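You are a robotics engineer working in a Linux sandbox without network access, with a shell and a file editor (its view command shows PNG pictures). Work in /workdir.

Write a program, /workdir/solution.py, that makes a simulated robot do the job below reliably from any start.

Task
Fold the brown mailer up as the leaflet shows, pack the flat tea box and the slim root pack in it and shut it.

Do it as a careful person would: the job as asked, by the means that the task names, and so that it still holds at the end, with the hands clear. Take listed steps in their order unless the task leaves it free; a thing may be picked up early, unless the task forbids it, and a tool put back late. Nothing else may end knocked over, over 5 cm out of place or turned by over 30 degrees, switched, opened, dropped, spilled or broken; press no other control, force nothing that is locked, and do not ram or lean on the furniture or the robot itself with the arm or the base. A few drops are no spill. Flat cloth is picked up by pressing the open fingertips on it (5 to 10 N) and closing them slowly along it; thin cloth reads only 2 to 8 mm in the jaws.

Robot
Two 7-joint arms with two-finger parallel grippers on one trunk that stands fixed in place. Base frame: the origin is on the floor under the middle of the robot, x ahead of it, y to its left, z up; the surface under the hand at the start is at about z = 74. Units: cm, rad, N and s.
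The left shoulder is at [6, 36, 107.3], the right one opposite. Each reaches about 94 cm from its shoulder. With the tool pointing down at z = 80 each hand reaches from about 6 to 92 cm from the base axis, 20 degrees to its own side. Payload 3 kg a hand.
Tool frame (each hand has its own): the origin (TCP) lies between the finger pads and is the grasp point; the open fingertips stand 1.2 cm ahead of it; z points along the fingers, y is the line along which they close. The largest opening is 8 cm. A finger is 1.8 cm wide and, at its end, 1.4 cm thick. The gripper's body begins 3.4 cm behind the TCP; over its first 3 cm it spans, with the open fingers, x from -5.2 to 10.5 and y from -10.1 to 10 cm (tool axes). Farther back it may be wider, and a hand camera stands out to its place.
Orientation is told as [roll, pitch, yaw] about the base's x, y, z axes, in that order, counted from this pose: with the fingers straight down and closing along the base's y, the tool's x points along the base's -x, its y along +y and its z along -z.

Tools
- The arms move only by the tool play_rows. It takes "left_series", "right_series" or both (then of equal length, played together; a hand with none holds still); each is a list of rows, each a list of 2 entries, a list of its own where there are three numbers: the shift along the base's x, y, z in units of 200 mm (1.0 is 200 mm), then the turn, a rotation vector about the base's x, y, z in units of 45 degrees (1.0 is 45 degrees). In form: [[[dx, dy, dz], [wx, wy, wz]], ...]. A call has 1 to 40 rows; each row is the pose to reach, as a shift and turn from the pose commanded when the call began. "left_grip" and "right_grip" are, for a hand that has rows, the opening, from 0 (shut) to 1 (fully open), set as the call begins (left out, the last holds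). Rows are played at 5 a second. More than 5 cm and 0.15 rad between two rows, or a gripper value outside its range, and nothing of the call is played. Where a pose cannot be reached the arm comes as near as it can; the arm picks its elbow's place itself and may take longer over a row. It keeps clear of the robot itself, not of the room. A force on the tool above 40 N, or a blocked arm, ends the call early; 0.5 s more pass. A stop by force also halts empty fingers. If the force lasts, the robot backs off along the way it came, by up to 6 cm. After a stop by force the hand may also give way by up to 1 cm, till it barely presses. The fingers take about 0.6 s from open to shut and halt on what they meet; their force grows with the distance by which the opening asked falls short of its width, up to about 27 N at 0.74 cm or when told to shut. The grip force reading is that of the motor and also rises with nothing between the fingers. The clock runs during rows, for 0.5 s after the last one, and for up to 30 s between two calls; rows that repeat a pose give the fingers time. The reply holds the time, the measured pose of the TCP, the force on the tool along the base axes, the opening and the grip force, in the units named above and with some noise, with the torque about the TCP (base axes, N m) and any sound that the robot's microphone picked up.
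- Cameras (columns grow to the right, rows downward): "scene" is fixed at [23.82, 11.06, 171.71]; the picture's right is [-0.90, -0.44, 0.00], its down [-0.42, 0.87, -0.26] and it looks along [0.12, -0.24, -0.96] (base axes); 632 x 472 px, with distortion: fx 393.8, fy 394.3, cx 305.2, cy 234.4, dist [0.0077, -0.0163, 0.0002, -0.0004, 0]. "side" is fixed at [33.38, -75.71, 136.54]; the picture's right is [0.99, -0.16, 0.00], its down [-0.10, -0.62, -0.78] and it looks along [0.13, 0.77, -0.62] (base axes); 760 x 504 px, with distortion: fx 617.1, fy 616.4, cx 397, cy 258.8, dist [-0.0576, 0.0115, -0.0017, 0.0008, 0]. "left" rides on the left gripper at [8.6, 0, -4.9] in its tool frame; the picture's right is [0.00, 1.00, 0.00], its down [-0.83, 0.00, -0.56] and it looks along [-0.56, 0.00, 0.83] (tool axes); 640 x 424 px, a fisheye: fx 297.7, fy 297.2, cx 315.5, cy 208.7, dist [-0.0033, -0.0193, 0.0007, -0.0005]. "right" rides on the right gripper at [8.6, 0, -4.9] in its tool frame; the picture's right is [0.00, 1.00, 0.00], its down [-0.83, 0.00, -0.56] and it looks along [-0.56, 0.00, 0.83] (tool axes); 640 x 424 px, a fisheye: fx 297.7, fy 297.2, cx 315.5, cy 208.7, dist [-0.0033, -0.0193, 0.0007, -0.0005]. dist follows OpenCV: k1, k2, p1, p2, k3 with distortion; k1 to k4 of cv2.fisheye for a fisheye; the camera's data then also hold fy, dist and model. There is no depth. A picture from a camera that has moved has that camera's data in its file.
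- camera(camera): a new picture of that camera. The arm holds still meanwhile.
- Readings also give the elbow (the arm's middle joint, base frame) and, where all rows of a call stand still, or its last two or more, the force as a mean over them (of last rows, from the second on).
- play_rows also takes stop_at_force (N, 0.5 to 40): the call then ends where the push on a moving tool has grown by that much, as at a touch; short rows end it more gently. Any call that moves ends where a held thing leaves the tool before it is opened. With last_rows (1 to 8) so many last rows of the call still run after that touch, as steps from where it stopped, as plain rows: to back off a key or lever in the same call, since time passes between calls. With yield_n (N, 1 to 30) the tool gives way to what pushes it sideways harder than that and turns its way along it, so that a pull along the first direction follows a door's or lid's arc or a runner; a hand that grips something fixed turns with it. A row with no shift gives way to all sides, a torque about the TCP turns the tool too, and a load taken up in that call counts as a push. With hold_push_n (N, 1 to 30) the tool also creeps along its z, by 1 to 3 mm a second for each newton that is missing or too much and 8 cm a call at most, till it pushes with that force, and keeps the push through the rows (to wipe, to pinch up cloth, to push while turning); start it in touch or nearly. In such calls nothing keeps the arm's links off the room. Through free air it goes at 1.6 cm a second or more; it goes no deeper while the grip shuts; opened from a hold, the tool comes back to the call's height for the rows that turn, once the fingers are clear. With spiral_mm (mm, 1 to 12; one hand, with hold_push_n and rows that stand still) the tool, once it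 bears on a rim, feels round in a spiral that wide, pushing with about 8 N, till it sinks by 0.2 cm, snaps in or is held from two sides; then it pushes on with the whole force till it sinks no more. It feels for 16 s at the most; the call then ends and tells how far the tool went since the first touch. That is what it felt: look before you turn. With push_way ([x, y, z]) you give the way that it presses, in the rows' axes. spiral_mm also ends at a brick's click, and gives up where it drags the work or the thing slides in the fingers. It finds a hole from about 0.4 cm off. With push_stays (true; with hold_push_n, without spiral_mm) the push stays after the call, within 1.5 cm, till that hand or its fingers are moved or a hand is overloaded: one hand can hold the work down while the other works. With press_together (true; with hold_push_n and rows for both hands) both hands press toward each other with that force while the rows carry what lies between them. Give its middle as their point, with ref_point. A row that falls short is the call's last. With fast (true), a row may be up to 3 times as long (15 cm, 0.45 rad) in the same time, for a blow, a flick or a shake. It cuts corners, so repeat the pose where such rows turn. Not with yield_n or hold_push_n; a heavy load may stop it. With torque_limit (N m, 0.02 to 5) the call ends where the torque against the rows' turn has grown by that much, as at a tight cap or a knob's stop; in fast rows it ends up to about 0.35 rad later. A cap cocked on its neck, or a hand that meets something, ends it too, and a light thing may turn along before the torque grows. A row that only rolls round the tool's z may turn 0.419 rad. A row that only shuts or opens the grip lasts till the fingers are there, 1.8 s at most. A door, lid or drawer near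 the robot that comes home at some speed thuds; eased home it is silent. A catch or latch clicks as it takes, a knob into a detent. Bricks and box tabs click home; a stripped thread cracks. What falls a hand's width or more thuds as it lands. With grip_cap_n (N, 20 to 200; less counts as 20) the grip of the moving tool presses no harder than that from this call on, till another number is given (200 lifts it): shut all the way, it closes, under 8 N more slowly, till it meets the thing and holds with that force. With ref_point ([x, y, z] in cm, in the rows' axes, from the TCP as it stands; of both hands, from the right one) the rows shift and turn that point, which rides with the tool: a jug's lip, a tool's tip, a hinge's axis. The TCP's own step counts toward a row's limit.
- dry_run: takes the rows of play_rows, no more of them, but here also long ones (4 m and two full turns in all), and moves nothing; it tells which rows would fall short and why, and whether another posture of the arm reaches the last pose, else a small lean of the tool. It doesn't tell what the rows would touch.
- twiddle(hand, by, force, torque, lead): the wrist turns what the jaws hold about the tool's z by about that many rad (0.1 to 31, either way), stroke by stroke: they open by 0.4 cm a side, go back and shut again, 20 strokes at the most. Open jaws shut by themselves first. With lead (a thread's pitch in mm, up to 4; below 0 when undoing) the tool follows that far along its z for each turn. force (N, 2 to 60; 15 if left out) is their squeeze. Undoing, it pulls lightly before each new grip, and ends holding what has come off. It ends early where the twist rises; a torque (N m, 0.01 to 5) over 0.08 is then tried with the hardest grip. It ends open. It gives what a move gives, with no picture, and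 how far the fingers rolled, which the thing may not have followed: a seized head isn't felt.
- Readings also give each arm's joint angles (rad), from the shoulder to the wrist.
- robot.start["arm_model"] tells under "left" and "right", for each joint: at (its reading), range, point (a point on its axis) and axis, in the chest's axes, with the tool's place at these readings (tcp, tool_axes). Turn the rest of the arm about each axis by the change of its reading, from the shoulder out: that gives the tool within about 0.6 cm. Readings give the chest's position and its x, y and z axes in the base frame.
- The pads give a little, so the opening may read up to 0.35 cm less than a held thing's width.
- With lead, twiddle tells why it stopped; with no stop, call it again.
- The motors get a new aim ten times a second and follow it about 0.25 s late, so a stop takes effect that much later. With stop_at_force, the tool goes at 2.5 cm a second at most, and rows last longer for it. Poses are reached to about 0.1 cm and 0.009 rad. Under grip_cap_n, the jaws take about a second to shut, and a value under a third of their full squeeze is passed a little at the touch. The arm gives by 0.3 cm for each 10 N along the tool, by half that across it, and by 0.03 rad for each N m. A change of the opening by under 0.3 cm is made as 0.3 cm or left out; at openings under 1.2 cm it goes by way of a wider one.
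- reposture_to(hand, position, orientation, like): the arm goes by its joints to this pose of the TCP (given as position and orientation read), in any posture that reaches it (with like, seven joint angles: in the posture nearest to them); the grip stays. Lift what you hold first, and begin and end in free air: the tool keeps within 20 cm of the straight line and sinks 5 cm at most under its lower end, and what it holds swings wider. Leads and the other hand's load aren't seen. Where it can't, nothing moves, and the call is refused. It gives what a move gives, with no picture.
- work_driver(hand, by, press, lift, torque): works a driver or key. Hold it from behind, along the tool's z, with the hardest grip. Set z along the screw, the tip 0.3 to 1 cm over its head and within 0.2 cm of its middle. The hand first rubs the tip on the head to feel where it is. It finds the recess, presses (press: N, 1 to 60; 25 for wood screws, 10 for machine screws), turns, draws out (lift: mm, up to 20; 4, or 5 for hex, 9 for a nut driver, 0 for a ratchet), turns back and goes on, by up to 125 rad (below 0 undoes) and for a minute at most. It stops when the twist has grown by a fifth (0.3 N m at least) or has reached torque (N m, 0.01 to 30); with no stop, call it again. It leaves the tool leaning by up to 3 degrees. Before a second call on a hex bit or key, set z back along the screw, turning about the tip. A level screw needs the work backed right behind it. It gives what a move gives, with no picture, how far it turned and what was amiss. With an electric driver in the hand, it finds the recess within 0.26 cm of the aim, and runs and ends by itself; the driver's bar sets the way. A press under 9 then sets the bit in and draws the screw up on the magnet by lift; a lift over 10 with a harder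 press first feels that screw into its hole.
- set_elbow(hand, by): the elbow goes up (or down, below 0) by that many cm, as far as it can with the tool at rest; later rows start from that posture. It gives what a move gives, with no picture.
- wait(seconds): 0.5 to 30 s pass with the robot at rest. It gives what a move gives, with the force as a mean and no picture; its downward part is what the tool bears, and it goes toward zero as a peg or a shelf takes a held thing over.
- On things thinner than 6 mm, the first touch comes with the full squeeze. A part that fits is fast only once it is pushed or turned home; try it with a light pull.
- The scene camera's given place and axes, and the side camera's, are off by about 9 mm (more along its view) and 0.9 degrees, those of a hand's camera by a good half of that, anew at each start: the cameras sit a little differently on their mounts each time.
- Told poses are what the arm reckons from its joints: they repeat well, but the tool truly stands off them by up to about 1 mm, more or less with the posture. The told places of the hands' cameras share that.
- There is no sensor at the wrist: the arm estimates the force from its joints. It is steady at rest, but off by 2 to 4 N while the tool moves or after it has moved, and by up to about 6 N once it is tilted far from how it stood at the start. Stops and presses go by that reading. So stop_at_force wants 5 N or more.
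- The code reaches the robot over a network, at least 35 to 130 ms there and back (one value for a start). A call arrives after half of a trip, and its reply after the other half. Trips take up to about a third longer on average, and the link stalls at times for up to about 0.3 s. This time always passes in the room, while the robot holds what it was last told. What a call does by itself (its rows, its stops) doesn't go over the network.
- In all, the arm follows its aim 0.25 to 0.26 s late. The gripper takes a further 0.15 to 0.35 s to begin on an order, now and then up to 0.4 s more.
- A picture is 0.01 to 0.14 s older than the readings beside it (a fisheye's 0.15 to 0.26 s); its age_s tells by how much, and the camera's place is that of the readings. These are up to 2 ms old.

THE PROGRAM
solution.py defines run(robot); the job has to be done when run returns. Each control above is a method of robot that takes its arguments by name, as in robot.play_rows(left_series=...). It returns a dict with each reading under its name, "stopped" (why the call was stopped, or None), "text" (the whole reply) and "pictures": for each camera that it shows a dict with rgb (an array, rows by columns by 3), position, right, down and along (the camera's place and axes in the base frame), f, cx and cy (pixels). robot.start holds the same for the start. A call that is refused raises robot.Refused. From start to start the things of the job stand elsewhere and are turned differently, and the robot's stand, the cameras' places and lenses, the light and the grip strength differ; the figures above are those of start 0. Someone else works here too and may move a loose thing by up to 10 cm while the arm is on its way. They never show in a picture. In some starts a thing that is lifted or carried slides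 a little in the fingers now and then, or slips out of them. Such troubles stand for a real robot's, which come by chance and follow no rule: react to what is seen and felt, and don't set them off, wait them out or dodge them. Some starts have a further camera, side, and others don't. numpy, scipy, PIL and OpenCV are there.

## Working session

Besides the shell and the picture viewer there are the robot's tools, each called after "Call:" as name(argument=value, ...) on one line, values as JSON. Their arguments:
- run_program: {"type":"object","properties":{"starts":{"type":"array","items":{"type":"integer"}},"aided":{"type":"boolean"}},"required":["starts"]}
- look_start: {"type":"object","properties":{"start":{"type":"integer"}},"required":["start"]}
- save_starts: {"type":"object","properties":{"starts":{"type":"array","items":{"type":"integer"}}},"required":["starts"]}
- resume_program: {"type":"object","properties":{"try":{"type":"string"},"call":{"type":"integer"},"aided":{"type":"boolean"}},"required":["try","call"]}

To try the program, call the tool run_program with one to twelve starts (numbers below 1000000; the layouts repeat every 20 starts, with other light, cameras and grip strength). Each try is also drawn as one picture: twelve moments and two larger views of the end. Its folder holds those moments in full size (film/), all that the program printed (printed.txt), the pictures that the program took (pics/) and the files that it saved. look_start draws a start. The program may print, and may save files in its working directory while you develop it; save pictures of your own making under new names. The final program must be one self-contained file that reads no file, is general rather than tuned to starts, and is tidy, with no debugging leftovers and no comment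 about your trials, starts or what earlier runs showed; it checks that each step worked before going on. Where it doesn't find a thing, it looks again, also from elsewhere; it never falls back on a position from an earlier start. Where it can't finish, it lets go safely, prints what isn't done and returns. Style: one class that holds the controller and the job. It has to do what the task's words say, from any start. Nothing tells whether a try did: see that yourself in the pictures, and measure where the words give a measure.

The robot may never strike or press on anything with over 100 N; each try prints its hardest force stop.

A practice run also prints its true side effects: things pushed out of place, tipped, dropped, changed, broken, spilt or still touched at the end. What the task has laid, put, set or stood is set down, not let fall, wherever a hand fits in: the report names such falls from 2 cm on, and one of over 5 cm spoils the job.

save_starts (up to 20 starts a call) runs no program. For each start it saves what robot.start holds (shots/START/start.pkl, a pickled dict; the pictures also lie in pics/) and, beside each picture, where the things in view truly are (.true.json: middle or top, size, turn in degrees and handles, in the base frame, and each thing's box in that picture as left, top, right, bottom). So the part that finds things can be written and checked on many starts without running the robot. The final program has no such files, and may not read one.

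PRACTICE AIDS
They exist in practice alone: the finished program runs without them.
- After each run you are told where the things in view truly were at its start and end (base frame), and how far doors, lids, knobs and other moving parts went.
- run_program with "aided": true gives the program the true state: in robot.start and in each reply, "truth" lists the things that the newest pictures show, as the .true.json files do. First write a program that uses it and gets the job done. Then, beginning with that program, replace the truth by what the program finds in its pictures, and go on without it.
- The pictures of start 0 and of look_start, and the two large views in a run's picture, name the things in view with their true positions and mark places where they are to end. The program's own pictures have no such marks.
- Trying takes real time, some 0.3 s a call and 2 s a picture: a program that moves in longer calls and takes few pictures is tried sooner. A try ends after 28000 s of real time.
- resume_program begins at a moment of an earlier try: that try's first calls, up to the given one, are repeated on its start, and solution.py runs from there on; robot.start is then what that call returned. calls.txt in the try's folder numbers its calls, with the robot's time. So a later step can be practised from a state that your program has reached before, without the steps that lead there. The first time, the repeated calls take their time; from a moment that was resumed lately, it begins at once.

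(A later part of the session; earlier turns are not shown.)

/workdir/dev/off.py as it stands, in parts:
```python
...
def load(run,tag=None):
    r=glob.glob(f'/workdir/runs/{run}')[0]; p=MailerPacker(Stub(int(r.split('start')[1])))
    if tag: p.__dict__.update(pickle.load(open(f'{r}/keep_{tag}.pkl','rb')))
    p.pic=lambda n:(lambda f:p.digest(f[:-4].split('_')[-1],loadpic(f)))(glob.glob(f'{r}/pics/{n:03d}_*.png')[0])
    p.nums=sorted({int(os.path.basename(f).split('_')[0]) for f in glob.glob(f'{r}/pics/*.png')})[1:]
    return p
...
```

Call:
run_program(starts=[14,19,15], aided=true)

```text
start 14: the program ran to its end; ended at 88 s after 44 calls; force stops 0; side effects: parcel is still touched; picture: runs/048_start14/film.png
truly, at the start (base frame, cm): brown mailer middle [44.5, -4.6, 74.1], turned -162.0 degrees; flat tea box middle [35.3, -33.4, 74.8], turned -31.0 degrees; brown mailer inside top [44.6, -5.0, 74.3], turned -162.0 degrees; slim root pack middle [41.2, 25.3, 74.8], turned -9.0 degrees; brown mailer tuck flap middle [51.3, -25.3, 74.1], turned to -0.0 degrees (shut 90.0, open 0.0); brown mailer lid middle [49.1, -18.7, 74.1], turned to -0.0 degrees (shut 90.0, open 0.0); brown mailer left lid wing middle [57.4, -16.0, 74.1], turned to 0.0 degrees (shut 90.0, open 0.0); brown mailer right lid wing middle [40.8, -21.4, 74.1], turned to 0.0 degrees (shut 90.0, open 0.0); brown mailer back wall middle [46.8, -11.8, 74.1], turned to -0.0 degrees (shut 90.0, open 0.0); muslin middle [51.0, -44.6, 75.8], its own corners [[60.2, -46.0, 74.5], [56.2, -39.3, 74.1], [43.1, -38.1, 74.1], [47.8, -54.3, 74.1]], 23% lying open; brown mailer left back ear middle [55.8, -8.7, 74.1], turned to 0.0 degrees (shut 90.0, open 0.0); leaflet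 middle [73.8, 2.2, 87.3], turned -77.0 degrees; brown mailer right back ear middle [37.8, -14.5, 74.1], turned to 0.0 degrees (shut 90.0, open 0.0); brown mailer left outer wall middle [54.7, -1.3, 74.1], turned to -0.0 degrees (shut 90.0, open 0.0); brown mailer left wall top middle [57.7, -0.3, 74.1], turned to -0.0 degrees (shut 90.0, open 0.0); brown mailer left inner wall middle [60.7, 0.6, 74.1], turned to -0.0 degrees (shut 90.0, open 0.0)
truly, at the end (base frame, cm): brown mailer middle [34.2, -4.8, 74.1], turned -93.0 degrees; flat tea box middle [35.3, -33.4, 74.8], turned -31.0 degrees; brown mailer inside top [34.6, -4.9, 74.3], turned -93.0 degrees; slim root pack middle [41.2, 25.3, 74.8], turned -9.0 degrees; brown mailer back wall middle [41.7, -5.2, 74.2], turned to 0.0 degrees (shut 90.0, open 0.0); brown mailer front wall middle [26.7, -4.5, 74.2], turned to 0.0 degrees (shut 90.0, open 0.0); brown mailer left back ear middle [41.9, 4.3, 74.2], turned to 0.0 degrees (shut 90.0, open 0.0); brown mailer right back ear middle [41.0, -14.7, 74.2], turned to 0.0 degrees (shut 90.0, open 0.0); brown mailer left outer wall middle [34.7, 5.9, 74.2], turned to 0.0 degrees (shut 90.0, open 0.0); brown mailer right outer wall middle [33.7, -15.5, 74.2], turned to 0.0 degrees (shut 90.0, open 0.0); brown mailer lid middle [49.0, -5.5, 74.2], turned to 0.0 degrees (shut 90.0, open 0.0); brown mailer left front ear middle [27.3, 5.0, 74.2], turned to 0.0 degrees (shut 90.0, open 0.0); brown mailer right front ear middle [26.4, -14.0, 74.2], turned to 0.0 degrees (shut 90.0, open 0.0); brown mailer left wall top middle [34.8, 9.0, 74.2], turned to 0.0 degrees (shut 90.0, open 0.0); brown mailer right wall top middle [33.5, -18.7, 74.2], turned to 0.0 degrees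 (shut 90.0, open 0.0); brown mailer left lid wing middle [49.4, 3.2, 74.2], turned to 0.0 degrees (shut 90.0, open 0.0)
truly, parts that move: brown mailer tuck flap turns from 90 (shut) to 0 (open) degrees: -0 at the start, -0 to -0 on the way, -0 at the end; brown mailer lid turns from 90 (shut) to 0 (open) degrees: -0 at the start, -0 to -0 on the way, 0 at the end; brown mailer left lid wing turns from 90 (shut) to 0 (open) degrees: 0 at the start, 0 to 0 on the way, 0 at the end; brown mailer right lid wing turns from 90 (shut) to 0 (open) degrees: 0 at the start, 0 to 0 on the way, -0 at the end; brown mailer back wall turns from 90 (shut) to 0 (open) degrees: -0 at the start, -0 to -0 on the way, 0 at the end; brown mailer left back ear turns from 90 (shut) to 0 (open) degrees: 0 at the start, 0 to 0 on the way, 0 at the end; brown mailer right back ear turns from 90 (shut) to 0 (open) degrees: 0 at the start, 0 to 0 on the way, 0 at the end; brown mailer left outer wall turns from 90 (shut) to 0 (open) degrees: -0 at the start, -0 to -0 on the way, 0 at the end
KEEP 0 27 45.3
40 overview 0.000  e(0.08,-0.02,-0.3)
off goal [ 0.15 -0.04  0.48]
KEEP 1 40 76.5
  >> 44 88.3 ['right hand out of reach, approached as far as the arm can: row 9 (row 9: joint 2, 4 at its end (1 is at the shoulder); short by 2.0 cm and 0.07 rad)']
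, in run
    try: trial(d)
         ~~~~~^^^
  File "solution.py", line 841, in trial
    getattr(d,k)(*a); d.done=i+1; d.keep(str(i))
    ~~~~~~~~~~~~^^^^
  File "solution.py", line 489, in fold_front
    self.go("right", shift(z=8) @ wedge(0, 18, gap=0.5), grip=0)
    ~~~~~~~^^^^^^^^^^^^^^^^^^^^^^^^^^^^^^^^^^^^^^^^^^^^^^^^^^^^^
  File "solution.py", line 177, in go
    return self.move({hand: path or [self.aim[hand]]}, None if grip is None else {hand: grip}, **options)
           ~~~~~~~~~^^^^^^^^^^^^^^^^^^^^^^^^^^^^^^^^^^^^^^^^^^^^^^^^^^^^^^^^^^^^^^^^^^^^^^^^^^^^^^^^^^^^^
  File "solution.py", line 172, in move
    raise RuntimeError("an arm was held up")
RuntimeError: an arm was held up

start 19: the program ran to its end; ended at 18 s after 12 calls; force stops 0; side effects: none; picture: runs/048_start19/film.png
truly, at the start (base frame, cm): brown mailer middle [55.5, -10.2, 74.1], turned -55.0 degrees; flat tea box middle [56.5, -32.2, 74.8], turned 123.0 degrees; brown mailer inside top [55.8, -9.9, 74.3], turned -55.0 degrees; slim root pack middle [53.4, 23.9, 74.8], turned -94.0 degrees; brown mailer left lid wing middle [62.7, 5.5, 74.1], turned to 0.0 degrees (shut 90.0, open 0.0); brown mailer right front ear middle [54.8, -22.2, 74.1], turned to -0.0 degrees (shut 90.0, open 0.0); brown mailer left back ear middle [56.1, 1.8, 74.1], turned to 0.0 degrees (shut 90.0, open 0.0); brown mailer left inner wall middle [45.8, 3.8, 74.1], turned to -0.0 degrees (shut 90.0, open 0.0); muslin middle [61.8, -46.2, 75.8], its own corners [[71.0, -47.9, 74.5], [67.2, -41.1, 74.1], [54.2, -39.3, 74.1], [58.2, -55.7, 74.1]], 23% lying open; brown mailer left wall top middle [47.6, 1.3, 74.1], turned to -0.0 degrees (shut 90.0, open 0.0); brown mailer right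 wall top middle [63.4, -21.6, 74.1], turned to -0.0 degrees (shut 90.0, open 0.0); brown mailer right inner wall middle [65.1, -24.1, 74.1], turned to -0.0 degrees (shut 90.0, open 0.0); brown mailer front wall middle [49.3, -14.4, 74.1], turned to 0.0 degrees (shut 90.0, open 0.0); brown mailer right outer wall middle [61.6, -19.0, 74.1], turned to -0.0 degrees (shut 90.0, open 0.0); brown mailer left outer wall middle [49.4, -1.4, 74.1], turned to -0.0 degrees (shut 90.0, open 0.0); brown mailer tuck flap middle [73.4, 2.2, 74.1], turned to -0.0 degrees (shut 90.0, open 0.0)
truly, at the end (base frame, cm): brown mailer middle [55.5, -10.2, 74.1], turned -55.0 degrees; flat tea box middle [56.5, -32.2, 74.8], turned 123.0 degrees; brown mailer inside top [55.8, -9.9, 74.3], turned -55.0 degrees; slim root pack middle [53.4, 23.9, 74.8], turned -94.0 degrees; brown mailer back wall middle [61.7, -5.9, 74.1], turned to -0.0 degrees (shut 90.0, open 0.0); brown mailer left back ear middle [56.1, 1.8, 74.1], turned to 0.0 degrees (shut 90.0, open 0.0); brown mailer left outer wall middle [49.4, -1.4, 74.1], turned to -0.0 degrees (shut 90.0, open 0.0); brown mailer lid middle [67.7, -1.7, 74.1], turned to -0.0 degrees (shut 90.0, open 0.0); brown mailer left lid wing middle [62.7, 5.5, 74.1], turned to 0.0 degrees (shut 90.0, open 0.0); brown mailer left wall top middle [47.6, 1.3, 74.1], turned to -0.0 degrees (shut 90.0, open 0.0); brown mailer front wall middle [49.3, -14.4, 74.1], turned to 0.0 degrees (shut 90.0, open 0.0); brown mailer right back ear middle [66.9, -13.8, 74.1], turned to 0.0 degrees (shut 90.0, open 0.0); brown mailer left front ear middle [44.0, -6.5, 74.1], turned to -0.0 degrees (shut 90.0, open 0.0); brown mailer right outer wall middle [61.6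, -19.0, 74.1], turned to -0.0 degrees (shut 90.0, open 0.0); brown mailer left inner wall middle [45.8, 3.8, 74.1], turned to -0.0 degrees (shut 90.0, open 0.0); brown mailer right lid wing middle [72.6, -8.9, 74.1], turned to 0.0 degrees (shut 90.0, open 0.0)
truly, parts that move: brown mailer left lid wing turns from 90 (shut) to 0 (open) degrees: 0 at the start, 0 to 0 on the way, 0 at the end; brown mailer right front ear turns from 90 (shut) to 0 (open) degrees: -0 at the start, -0 to -0 on the way, -0 at the end; brown mailer left back ear turns from 90 (shut) to 0 (open) degrees: 0 at the start, 0 to 0 on the way, 0 at the end; brown mailer left inner wall turns from 90 (shut) to 0 (open) degrees: -0 at the start, -0 to -0 on the way, -0 at the end; brown mailer left wall top turns from 90 (shut) to 0 (open) degrees: -0 at the start, -0 to -0 on the way, -0 at the end; brown mailer right wall top turns from 90 (shut) to 0 (open) degrees: -0 at the start, -0 to -0 on the way, -0 at the end; brown mailer right inner wall turns from 90 (shut) to 0 (open) degrees: -0 at the start, -0 to -0 on the way, -0 at the end; brown mailer front wall turns from 90 (shut) to 0 (open) degrees: 0 at the start, 0 to 0 on the way, 0 at the end
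  >> 12 17.8 ['left hand out of reach, approached as far as the arm can: row 3 (row 3: joint 1 at its end (1 is at the shoulder); short by 1.7 cm and 0.087 rad)']
^
  File "solution.py", line 437, in survey
    self.settle(hand, self.at(hand, point, camera, lean=lean, frame=middle))
    ~~~~~~~~~~~^^^^^^^^^^^^^^^^^^^^^^^^^^^^^^^^^^^^^^^^^^^^^^^^^^^^^^^^^^^^^
  File "solution.py", line 187, in settle
    self.go(hand, *path, rest=0.6, **options)
    ~~~~~~~^^^^^^^^^^^^^^^^^^^^^^^^^^^^^^^^^^
  File "solution.py", line 177, in go
    return self.move({hand: path or [self.aim[hand]]}, None if grip is None else {hand: grip}, **options)
           ~~~~~~~~~^^^^^^^^^^^^^^^^^^^^^^^^^^^^^^^^^^^^^^^^^^^^^^^^^^^^^^^^^^^^^^^^^^^^^^^^^^^^^^^^^^^^^
  File "solution.py", line 172, in move
    raise RuntimeError("an arm was held up")
RuntimeError: an arm was held up

start 15: the program ran to its end; ended at 127 s after 70 calls; force stops 0; side effects: parcel front is still touched; picture: runs/048_start15/film.png
truly, at the start (base frame, cm): brown mailer middle [35.6, 10.9, 74.1], turned -70.0 degrees; flat tea box middle [33.6, -20.9, 74.8], turned -146.0 degrees; brown mailer inside top [36.0, 11.1, 74.3], turned -70.0 degrees; slim root pack middle [35.6, 38.4, 74.8], turned 104.0 degrees; brown mailer left lid wing middle [46.6, 24.2, 74.1], turned to 0.0 degrees (shut 90.0, open 0.0); brown mailer left back ear middle [39.3, 22.4, 74.1], turned to 0.0 degrees (shut 90.0, open 0.0); brown mailer tuck flap middle [56.1, 18.3, 74.1], turned to -0.0 degrees (shut 90.0, open 0.0); brown mailer lid middle [49.6, 16.0, 74.1], turned to -0.0 degrees (shut 90.0, open 0.0); folded yellow t-shirt middle [44.7, 67.9, 76.9], turned -87.0 degrees; brown mailer left inner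 wall middle [29.8, 26.9, 74.1], turned to -0.0 degrees (shut 90.0, open 0.0); brown mailer left wall top middle [30.9, 24.0, 74.1], turned to -0.0 degrees (shut 90.0, open 0.0); folded yellow t-shirt middle [46.4, 68.4, 74.9], turned -90.0 degrees; brown mailer left outer wall middle [32.0, 21.0, 74.1], turned to -0.0 degrees (shut 90.0, open 0.0); leaflet middle [76.7, 15.1, 87.3], turned -95.0 degrees; brown mailer back wall middle [42.7, 13.5, 74.1], turned to -0.0 degrees (shut 90.0, open 0.0); brown mailer right lid wing middle [52.5, 7.7, 74.1], turned to 0.0 degrees (shut 90.0, open 0.0)
truly, at the end (base frame, cm): brown mailer middle [35.5, 11.3, 78.3], turned -101.0 degrees; flat tea box middle [33.6, -20.9, 74.8], turned -146.0 degrees; brown mailer inside top [35.9, 11.2, 78.3], turned -101.0 degrees; slim root pack middle [35.6, 38.4, 74.8], turned 104.0 degrees; brown mailer front wall middle [29.8, 12.3, 81.6], turned to 55.2 degrees (shut 90.0, open 0.0); brown mailer left front ear middle [31.7, 21.7, 81.5], turned to -0.8 degrees (shut 90.0, open 0.0); brown mailer left outer wall middle [37.5, 21.8, 78.4], turned to 0.2 degrees (shut 90.0, open 0.0); brown mailer right front ear middle [28.0, 3.0, 81.4], turned to -0.8 degrees (shut 90.0, open 0.0); brown mailer left wall top middle [38.2, 24.9, 78.4], turned to -0.0 degrees (shut 90.0, open 0.0); brown mailer back wall middle [42.8, 9.9, 77.0], turned to 0.0 degrees (shut 90.0, open 0.0); brown mailer right outer wall middle [33.5, 0.8, 78.2], turned to 0.0 degrees (shut 90.0, open 0.0); brown mailer left back ear middle [44.4, 19.2, 77.1], turned to 0.2 degrees (shut 90.0, open 0.0); brown mailer left inner wall middle [38.7, 27.9, 78.4], turned to -0.0 degrees (shut 90.0, open 0.0); brown mailer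 right wall top middle [32.9, -2.4, 78.1], turned to 0.0 degrees (shut 90.0, open 0.0); brown mailer right back ear middle [40.8, 0.6, 76.9], turned to 0.0 degrees (shut 90.0, open 0.0); brown mailer right inner wall middle [32.3, -5.4, 78.1], turned to -0.0 degrees (shut 90.0, open 0.0)
truly, parts that move: brown mailer left lid wing turns from 90 (shut) to 0 (open) degrees: 0 at the start, 0 to 0 on the way, 0 at the end; brown mailer left back ear turns from 90 (shut) to 0 (open) degrees: 0 at the start, 0 to 0.2 on the way, 0.2 at the end; brown mailer tuck flap turns from 90 (shut) to 0 (open) degrees: -0 at the start, -0 to -0 on the way, -0 at the end; brown mailer lid turns from 90 (shut) to 0 (open) degrees: -0 at the start, -0 to -0 on the way, 0 at the end; brown mailer left inner wall turns from 90 (shut) to 0 (open) degrees: -0 at the start, -0 to -0 on the way, -0 at the end; brown mailer left wall top turns from 90 (shut) to 0 (open) degrees: -0 at the start, -0 to -0 on the way, -0 at the end; brown mailer left outer wall turns from 90 (shut) to 0 (open) degrees: -0 at the start, -0 to 0.2 on the way, 0.2 at the end; brown mailer back wall turns from 90 (shut) to 0 (open) degrees: -0 at the start, -0 to 0.1 on the way, 0 at the end
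KEEP 0 27 43.8
40 overview 0.000  e(0.04,-0.03,-0.1)
off goal [-0.18  0.04  0.45]
KEEP 1 40 68.2
54 front 20 e(0.06,0.17,-0.1) f139 Lfe-10 Rfe-10 Fl(-2,-1,26)
65 overview 0.000 79 e(-0.00,-0.04,-0.2) f79 Lfe-1 Rfe-1
KEEP 2 65 113.9
  >> 70 126.9 ['left hand out of reach, approached as far as the arm can: row 4 (row 4: joint 4, 6 at its end (1 is at the shoulder); short by 1.0 cm and 0.087 rad)']
); d.done=i+1; d.keep(str(i))
    ~~~~~~~~~~~~^^^^
  File "solution.py", line 535, in fold_back
    self.go("left", self.chain(across, 10, 10, 60, 0, 0, 0)["left"], self.chain(across, 18, 16, 53, 0, 0, 0)["left"])
    ~~~~~~~^^^^^^^^^^^^^^^^^^^^^^^^^^^^^^^^^^^^^^^^^^^^^^^^^^^^^^^^^^^^^^^^^^^^^^^^^^^^^^^^^^^^^^^^^^^^^^^^^^^^^^^^^^
  File "solution.py", line 177, in go
    return self.move({hand: path or [self.aim[hand]]}, None if grip is None else {hand: grip}, **options)
           ~~~~~~~~~^^^^^^^^^^^^^^^^^^^^^^^^^^^^^^^^^^^^^^^^^^^^^^^^^^^^^^^^^^^^^^^^^^^^^^^^^^^^^^^^^^^^^
  File "solution.py", line 172, in move
    raise RuntimeError("an arm was held up")
RuntimeError: an arm was held up
```

```bash
cd /workdir && python3 - <<'E'
import pickle,glob,numpy as np
np.set_printoptions(precision=2,suppress=True,linewidth=200)
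for n in (5,14,3):
    s=pickle.load(open(f'shots/{n}/start.pkl','rb')); m=s['arm_model']['left']
    print(np.array(m['range']).T, np.array(m['point'])[:2].ravel(), s['chest position'])
print(np.array(m['point']),np.array(m['axis']),m['at'],m['tcp'])
for r,h in (('14','right'),('19','left'),('15','left')):
  last=None
  for e in pickle.load(open(f'runs/048_start{r}/log.pkl','rb')):
    q=np.array(e[h+'_joint angles'])
    if last is None or abs(q-last).max()>.15: print(r,e['n'],e['t'],np.array(e[h+'_position']).round(),np.array(e[h+'_orientation']),q); last=q
E
```

```text
[[-2.86 -1.73 -2.86  0.1  -2.86 -0.58 -3.65]
 [ 2.86  1.73  2.86  3.04  2.86  3.12  2.08]] [ 6. 36.  0.  6. 36.  0.] [0.01, -0.01, 107.31]
[[-2.86 -1.73 -2.86  0.1  -2.86 -0.58 -3.65]
 [ 2.86  1.73  2.86  3.04  2.86  3.12  2.08]] [ 6. 36.  0.  6. 36.  0.] [-0.02, -0.01, 107.32]
[[-2.86 -1.73 -2.86  0.1  -2.86 -0.58 -3.65]
 [ 2.86  1.73  2.86  3.04  2.86  3.12  2.08]] [ 6. 36.  0.  6. 36.  0.] [0.03, -0.04, 107.31]
[[ 6.   36.    0.  ]
 [ 6.   36.    0.  ]
 [-2.91 36.59 30.31]
 [ 4.88 35.18 32.63]
 [40.79 29.47 17.8 ]
 [40.79 29.47 17.8 ]
 [49.49 28.17  7.09]] [[ 0.    0.   -1.  ]
 [ 0.07  1.    0.  ]
 [ 0.28 -0.02 -0.96]
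 [ 0.17  0.99  0.03]
 [-0.82  0.12  0.56]
 [ 0.15  0.99  0.  ]
 [ 0.   -0.    1.  ]] [0.0665, -0.28658, 0.10804, 2.45498, 0.0363, 0.97285, 0.148] [49.48, 28.17, -2.91]
14 1 1.3 [ 55. -26. 102.] [ 0.  0. -0.] [ 0.11 -0.08  0.09  2.31  0.01  0.91  0.19]
14 5 9.9 [ 42. -42. 101.] [-0.   0.   1.4] [ 0.1  -0.51 -0.28  2.73 -0.17  0.91 -1.43]
14 19 32.9 [ 42. -10.  87.] [0.   0.   2.01] [ 0.56  0.09  0.07  2.57 -0.02  0.48 -1.36]
14 21 35.7 [ 44. -11.  99.] [-0.04  0.26  1.4 ] [ 0.57 -0.07  0.08  2.35 -0.23  1.03 -0.61]
14 23 39.5 [ 41. -20.  99.] [ 0. -0. -0.] [ 0.39 -0.37  0.05  2.69  0.02  0.82  0.42]
14 26 43.9 [ 42. -42. 101.] [0.01 0.   1.4 ] [ 0.04 -0.5  -0.21  2.72 -0.12  0.91 -1.47]
14 28 52.6 [ 37. -19.  76.] [-0.01 -0.   -0.01] [ 0.24  0.3   0.12  2.78 -0.62  0.07  0.98]
14 30 62.1 [ 45. -16.  75.] [-0.01 -0.   -0.01] [ 0.17  0.45  0.21  2.53 -0.52  0.2   0.88]
14 31 64.4 [ 45. -16.  99.] [-0.01 -0.   -0.01] [-0.02 -0.26  0.5   2.54  0.16  0.83  0.37]
14 36 74.3 [ 42. -42. 101.] [ 0.  -0.   1.4] [ 0.03 -0.5  -0.2   2.73 -0.12  0.9  -1.48]
14 44 88.3 [ 31. -22.  90.] [-0.1  -0.14  0.6 ] [-0.43 -1.72  1.53  3.04  1.59  1.56 -0.91]
19 1 1.3 [58. 22. 98.] [-0.  0.  0.] [ 0.18  0.08  0.08  2.22 -0.01  0.84  0.27]
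19 2 4.5 [ 42.  42. 101.] [-0.  -0.  -1.4] [ 1.19 -1.39 -1.15  2.62 -1.11  1.62 -0.69]
19 10 16.4 [57. -6. 87.] [ 0.    0.   -2.01] [ 2.84 -1.3  -1.77  1.68 -1.32  1.35 -0.68]
19 12 17.8 [58. -5. 90.] [-0.02  0.07 -1.83] [ 2.86 -1.43 -1.59  1.61 -1.45  1.62 -0.5 ]
15 1 1.3 [52. 41. 98.] [0. 0. 0.] [-0.12 -0.13  0.01  2.47  0.    0.8  -0.1 ]
15 2 4.2 [ 42.  42. 101.] [ 0.   0.  -1.4] [ 1.19 -1.39 -1.15  2.62 -1.12  1.62 -0.69]
15 10 14.9 [38. 15. 87.] [ 0.  0. -2.] [ 1.98 -1.26 -1.57  2.67 -1.43  1.3  -0.52]
15 12 17.3 [39. 16. 99.] [ 0.05  0.25 -1.4 ] [ 2.02 -1.05 -1.23  2.49 -1.04  1.6   0.  ]
15 14 21.0 [36. 25. 99.] [ 0.    0.01 -0.  ] [ 1.43 -1.18 -1.07  2.78 -0.97  1.37  1.1 ]
15 17 25.0 [ 42.  42. 101.] [ 0.  -0.  -1.4] [ 1.19 -1.39 -1.15  2.62 -1.12  1.62 -0.69]
15 28 49.0 [42. 26. 76.] [0.   0.   0.03] [ 1.88 -1.08 -1.95  2.6  -1.62  0.96  1.29]
15 31 55.6 [45. 22. 99.] [ 0.   -0.    0.03] [ 1.7  -1.08 -1.24  2.53 -1.03  1.35  1.13]
15 33 59.6 [ 42.  42. 101.] [-0.   -0.01 -1.4 ] [ 1.19 -1.4  -1.15  2.62 -1.11  1.62 -0.69]
15 41 72.9 [37. 11. 76.] [ 0.   -0.58 -3.08] [ 2.28 -1.45 -1.91  2.29 -1.11  1.33 -1.81]
15 56 100.1 [43. 12. 85.] [ 0.   -0.57 -3.08] [ 2.29 -1.37 -1.73  2.15 -0.93  1.49 -1.89]
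15 60 109.4 [43. 12. 97.] [ 0.   -0.57 -3.08] [ 2.25 -1.3  -1.49  2.12 -0.75  1.65 -1.84]
15 61 111.9 [ 42.  42. 101.] [ 0.   0.  -1.4] [ 1.19 -1.38 -1.15  2.62 -1.11  1.61 -0.69]
15 66 118.4 [28. 13. 86.] [ 0.19 -0.   -1.5 ] [ 1.58 -0.29 -0.95  2.97 -1.09  0.41  0.17]
15 67 120.2 [29. 13. 77.] [ 0.19 -0.   -1.5 ] [ 1.57  0.41 -0.89  2.86 -0.99 -0.21  0.24]
15 69 125.2 [28. 13. 81.] [ 0.52  0.   -1.5 ] [ 2.03  0.42 -0.64  2.99  0.9  -0.35 -0.93]
15 70 126.9 [30. 15. 82.] [ 0.44  0.01 -1.76] [ 0.88  0.25  0.23  3.03  0.81 -0.57 -1.45]
```

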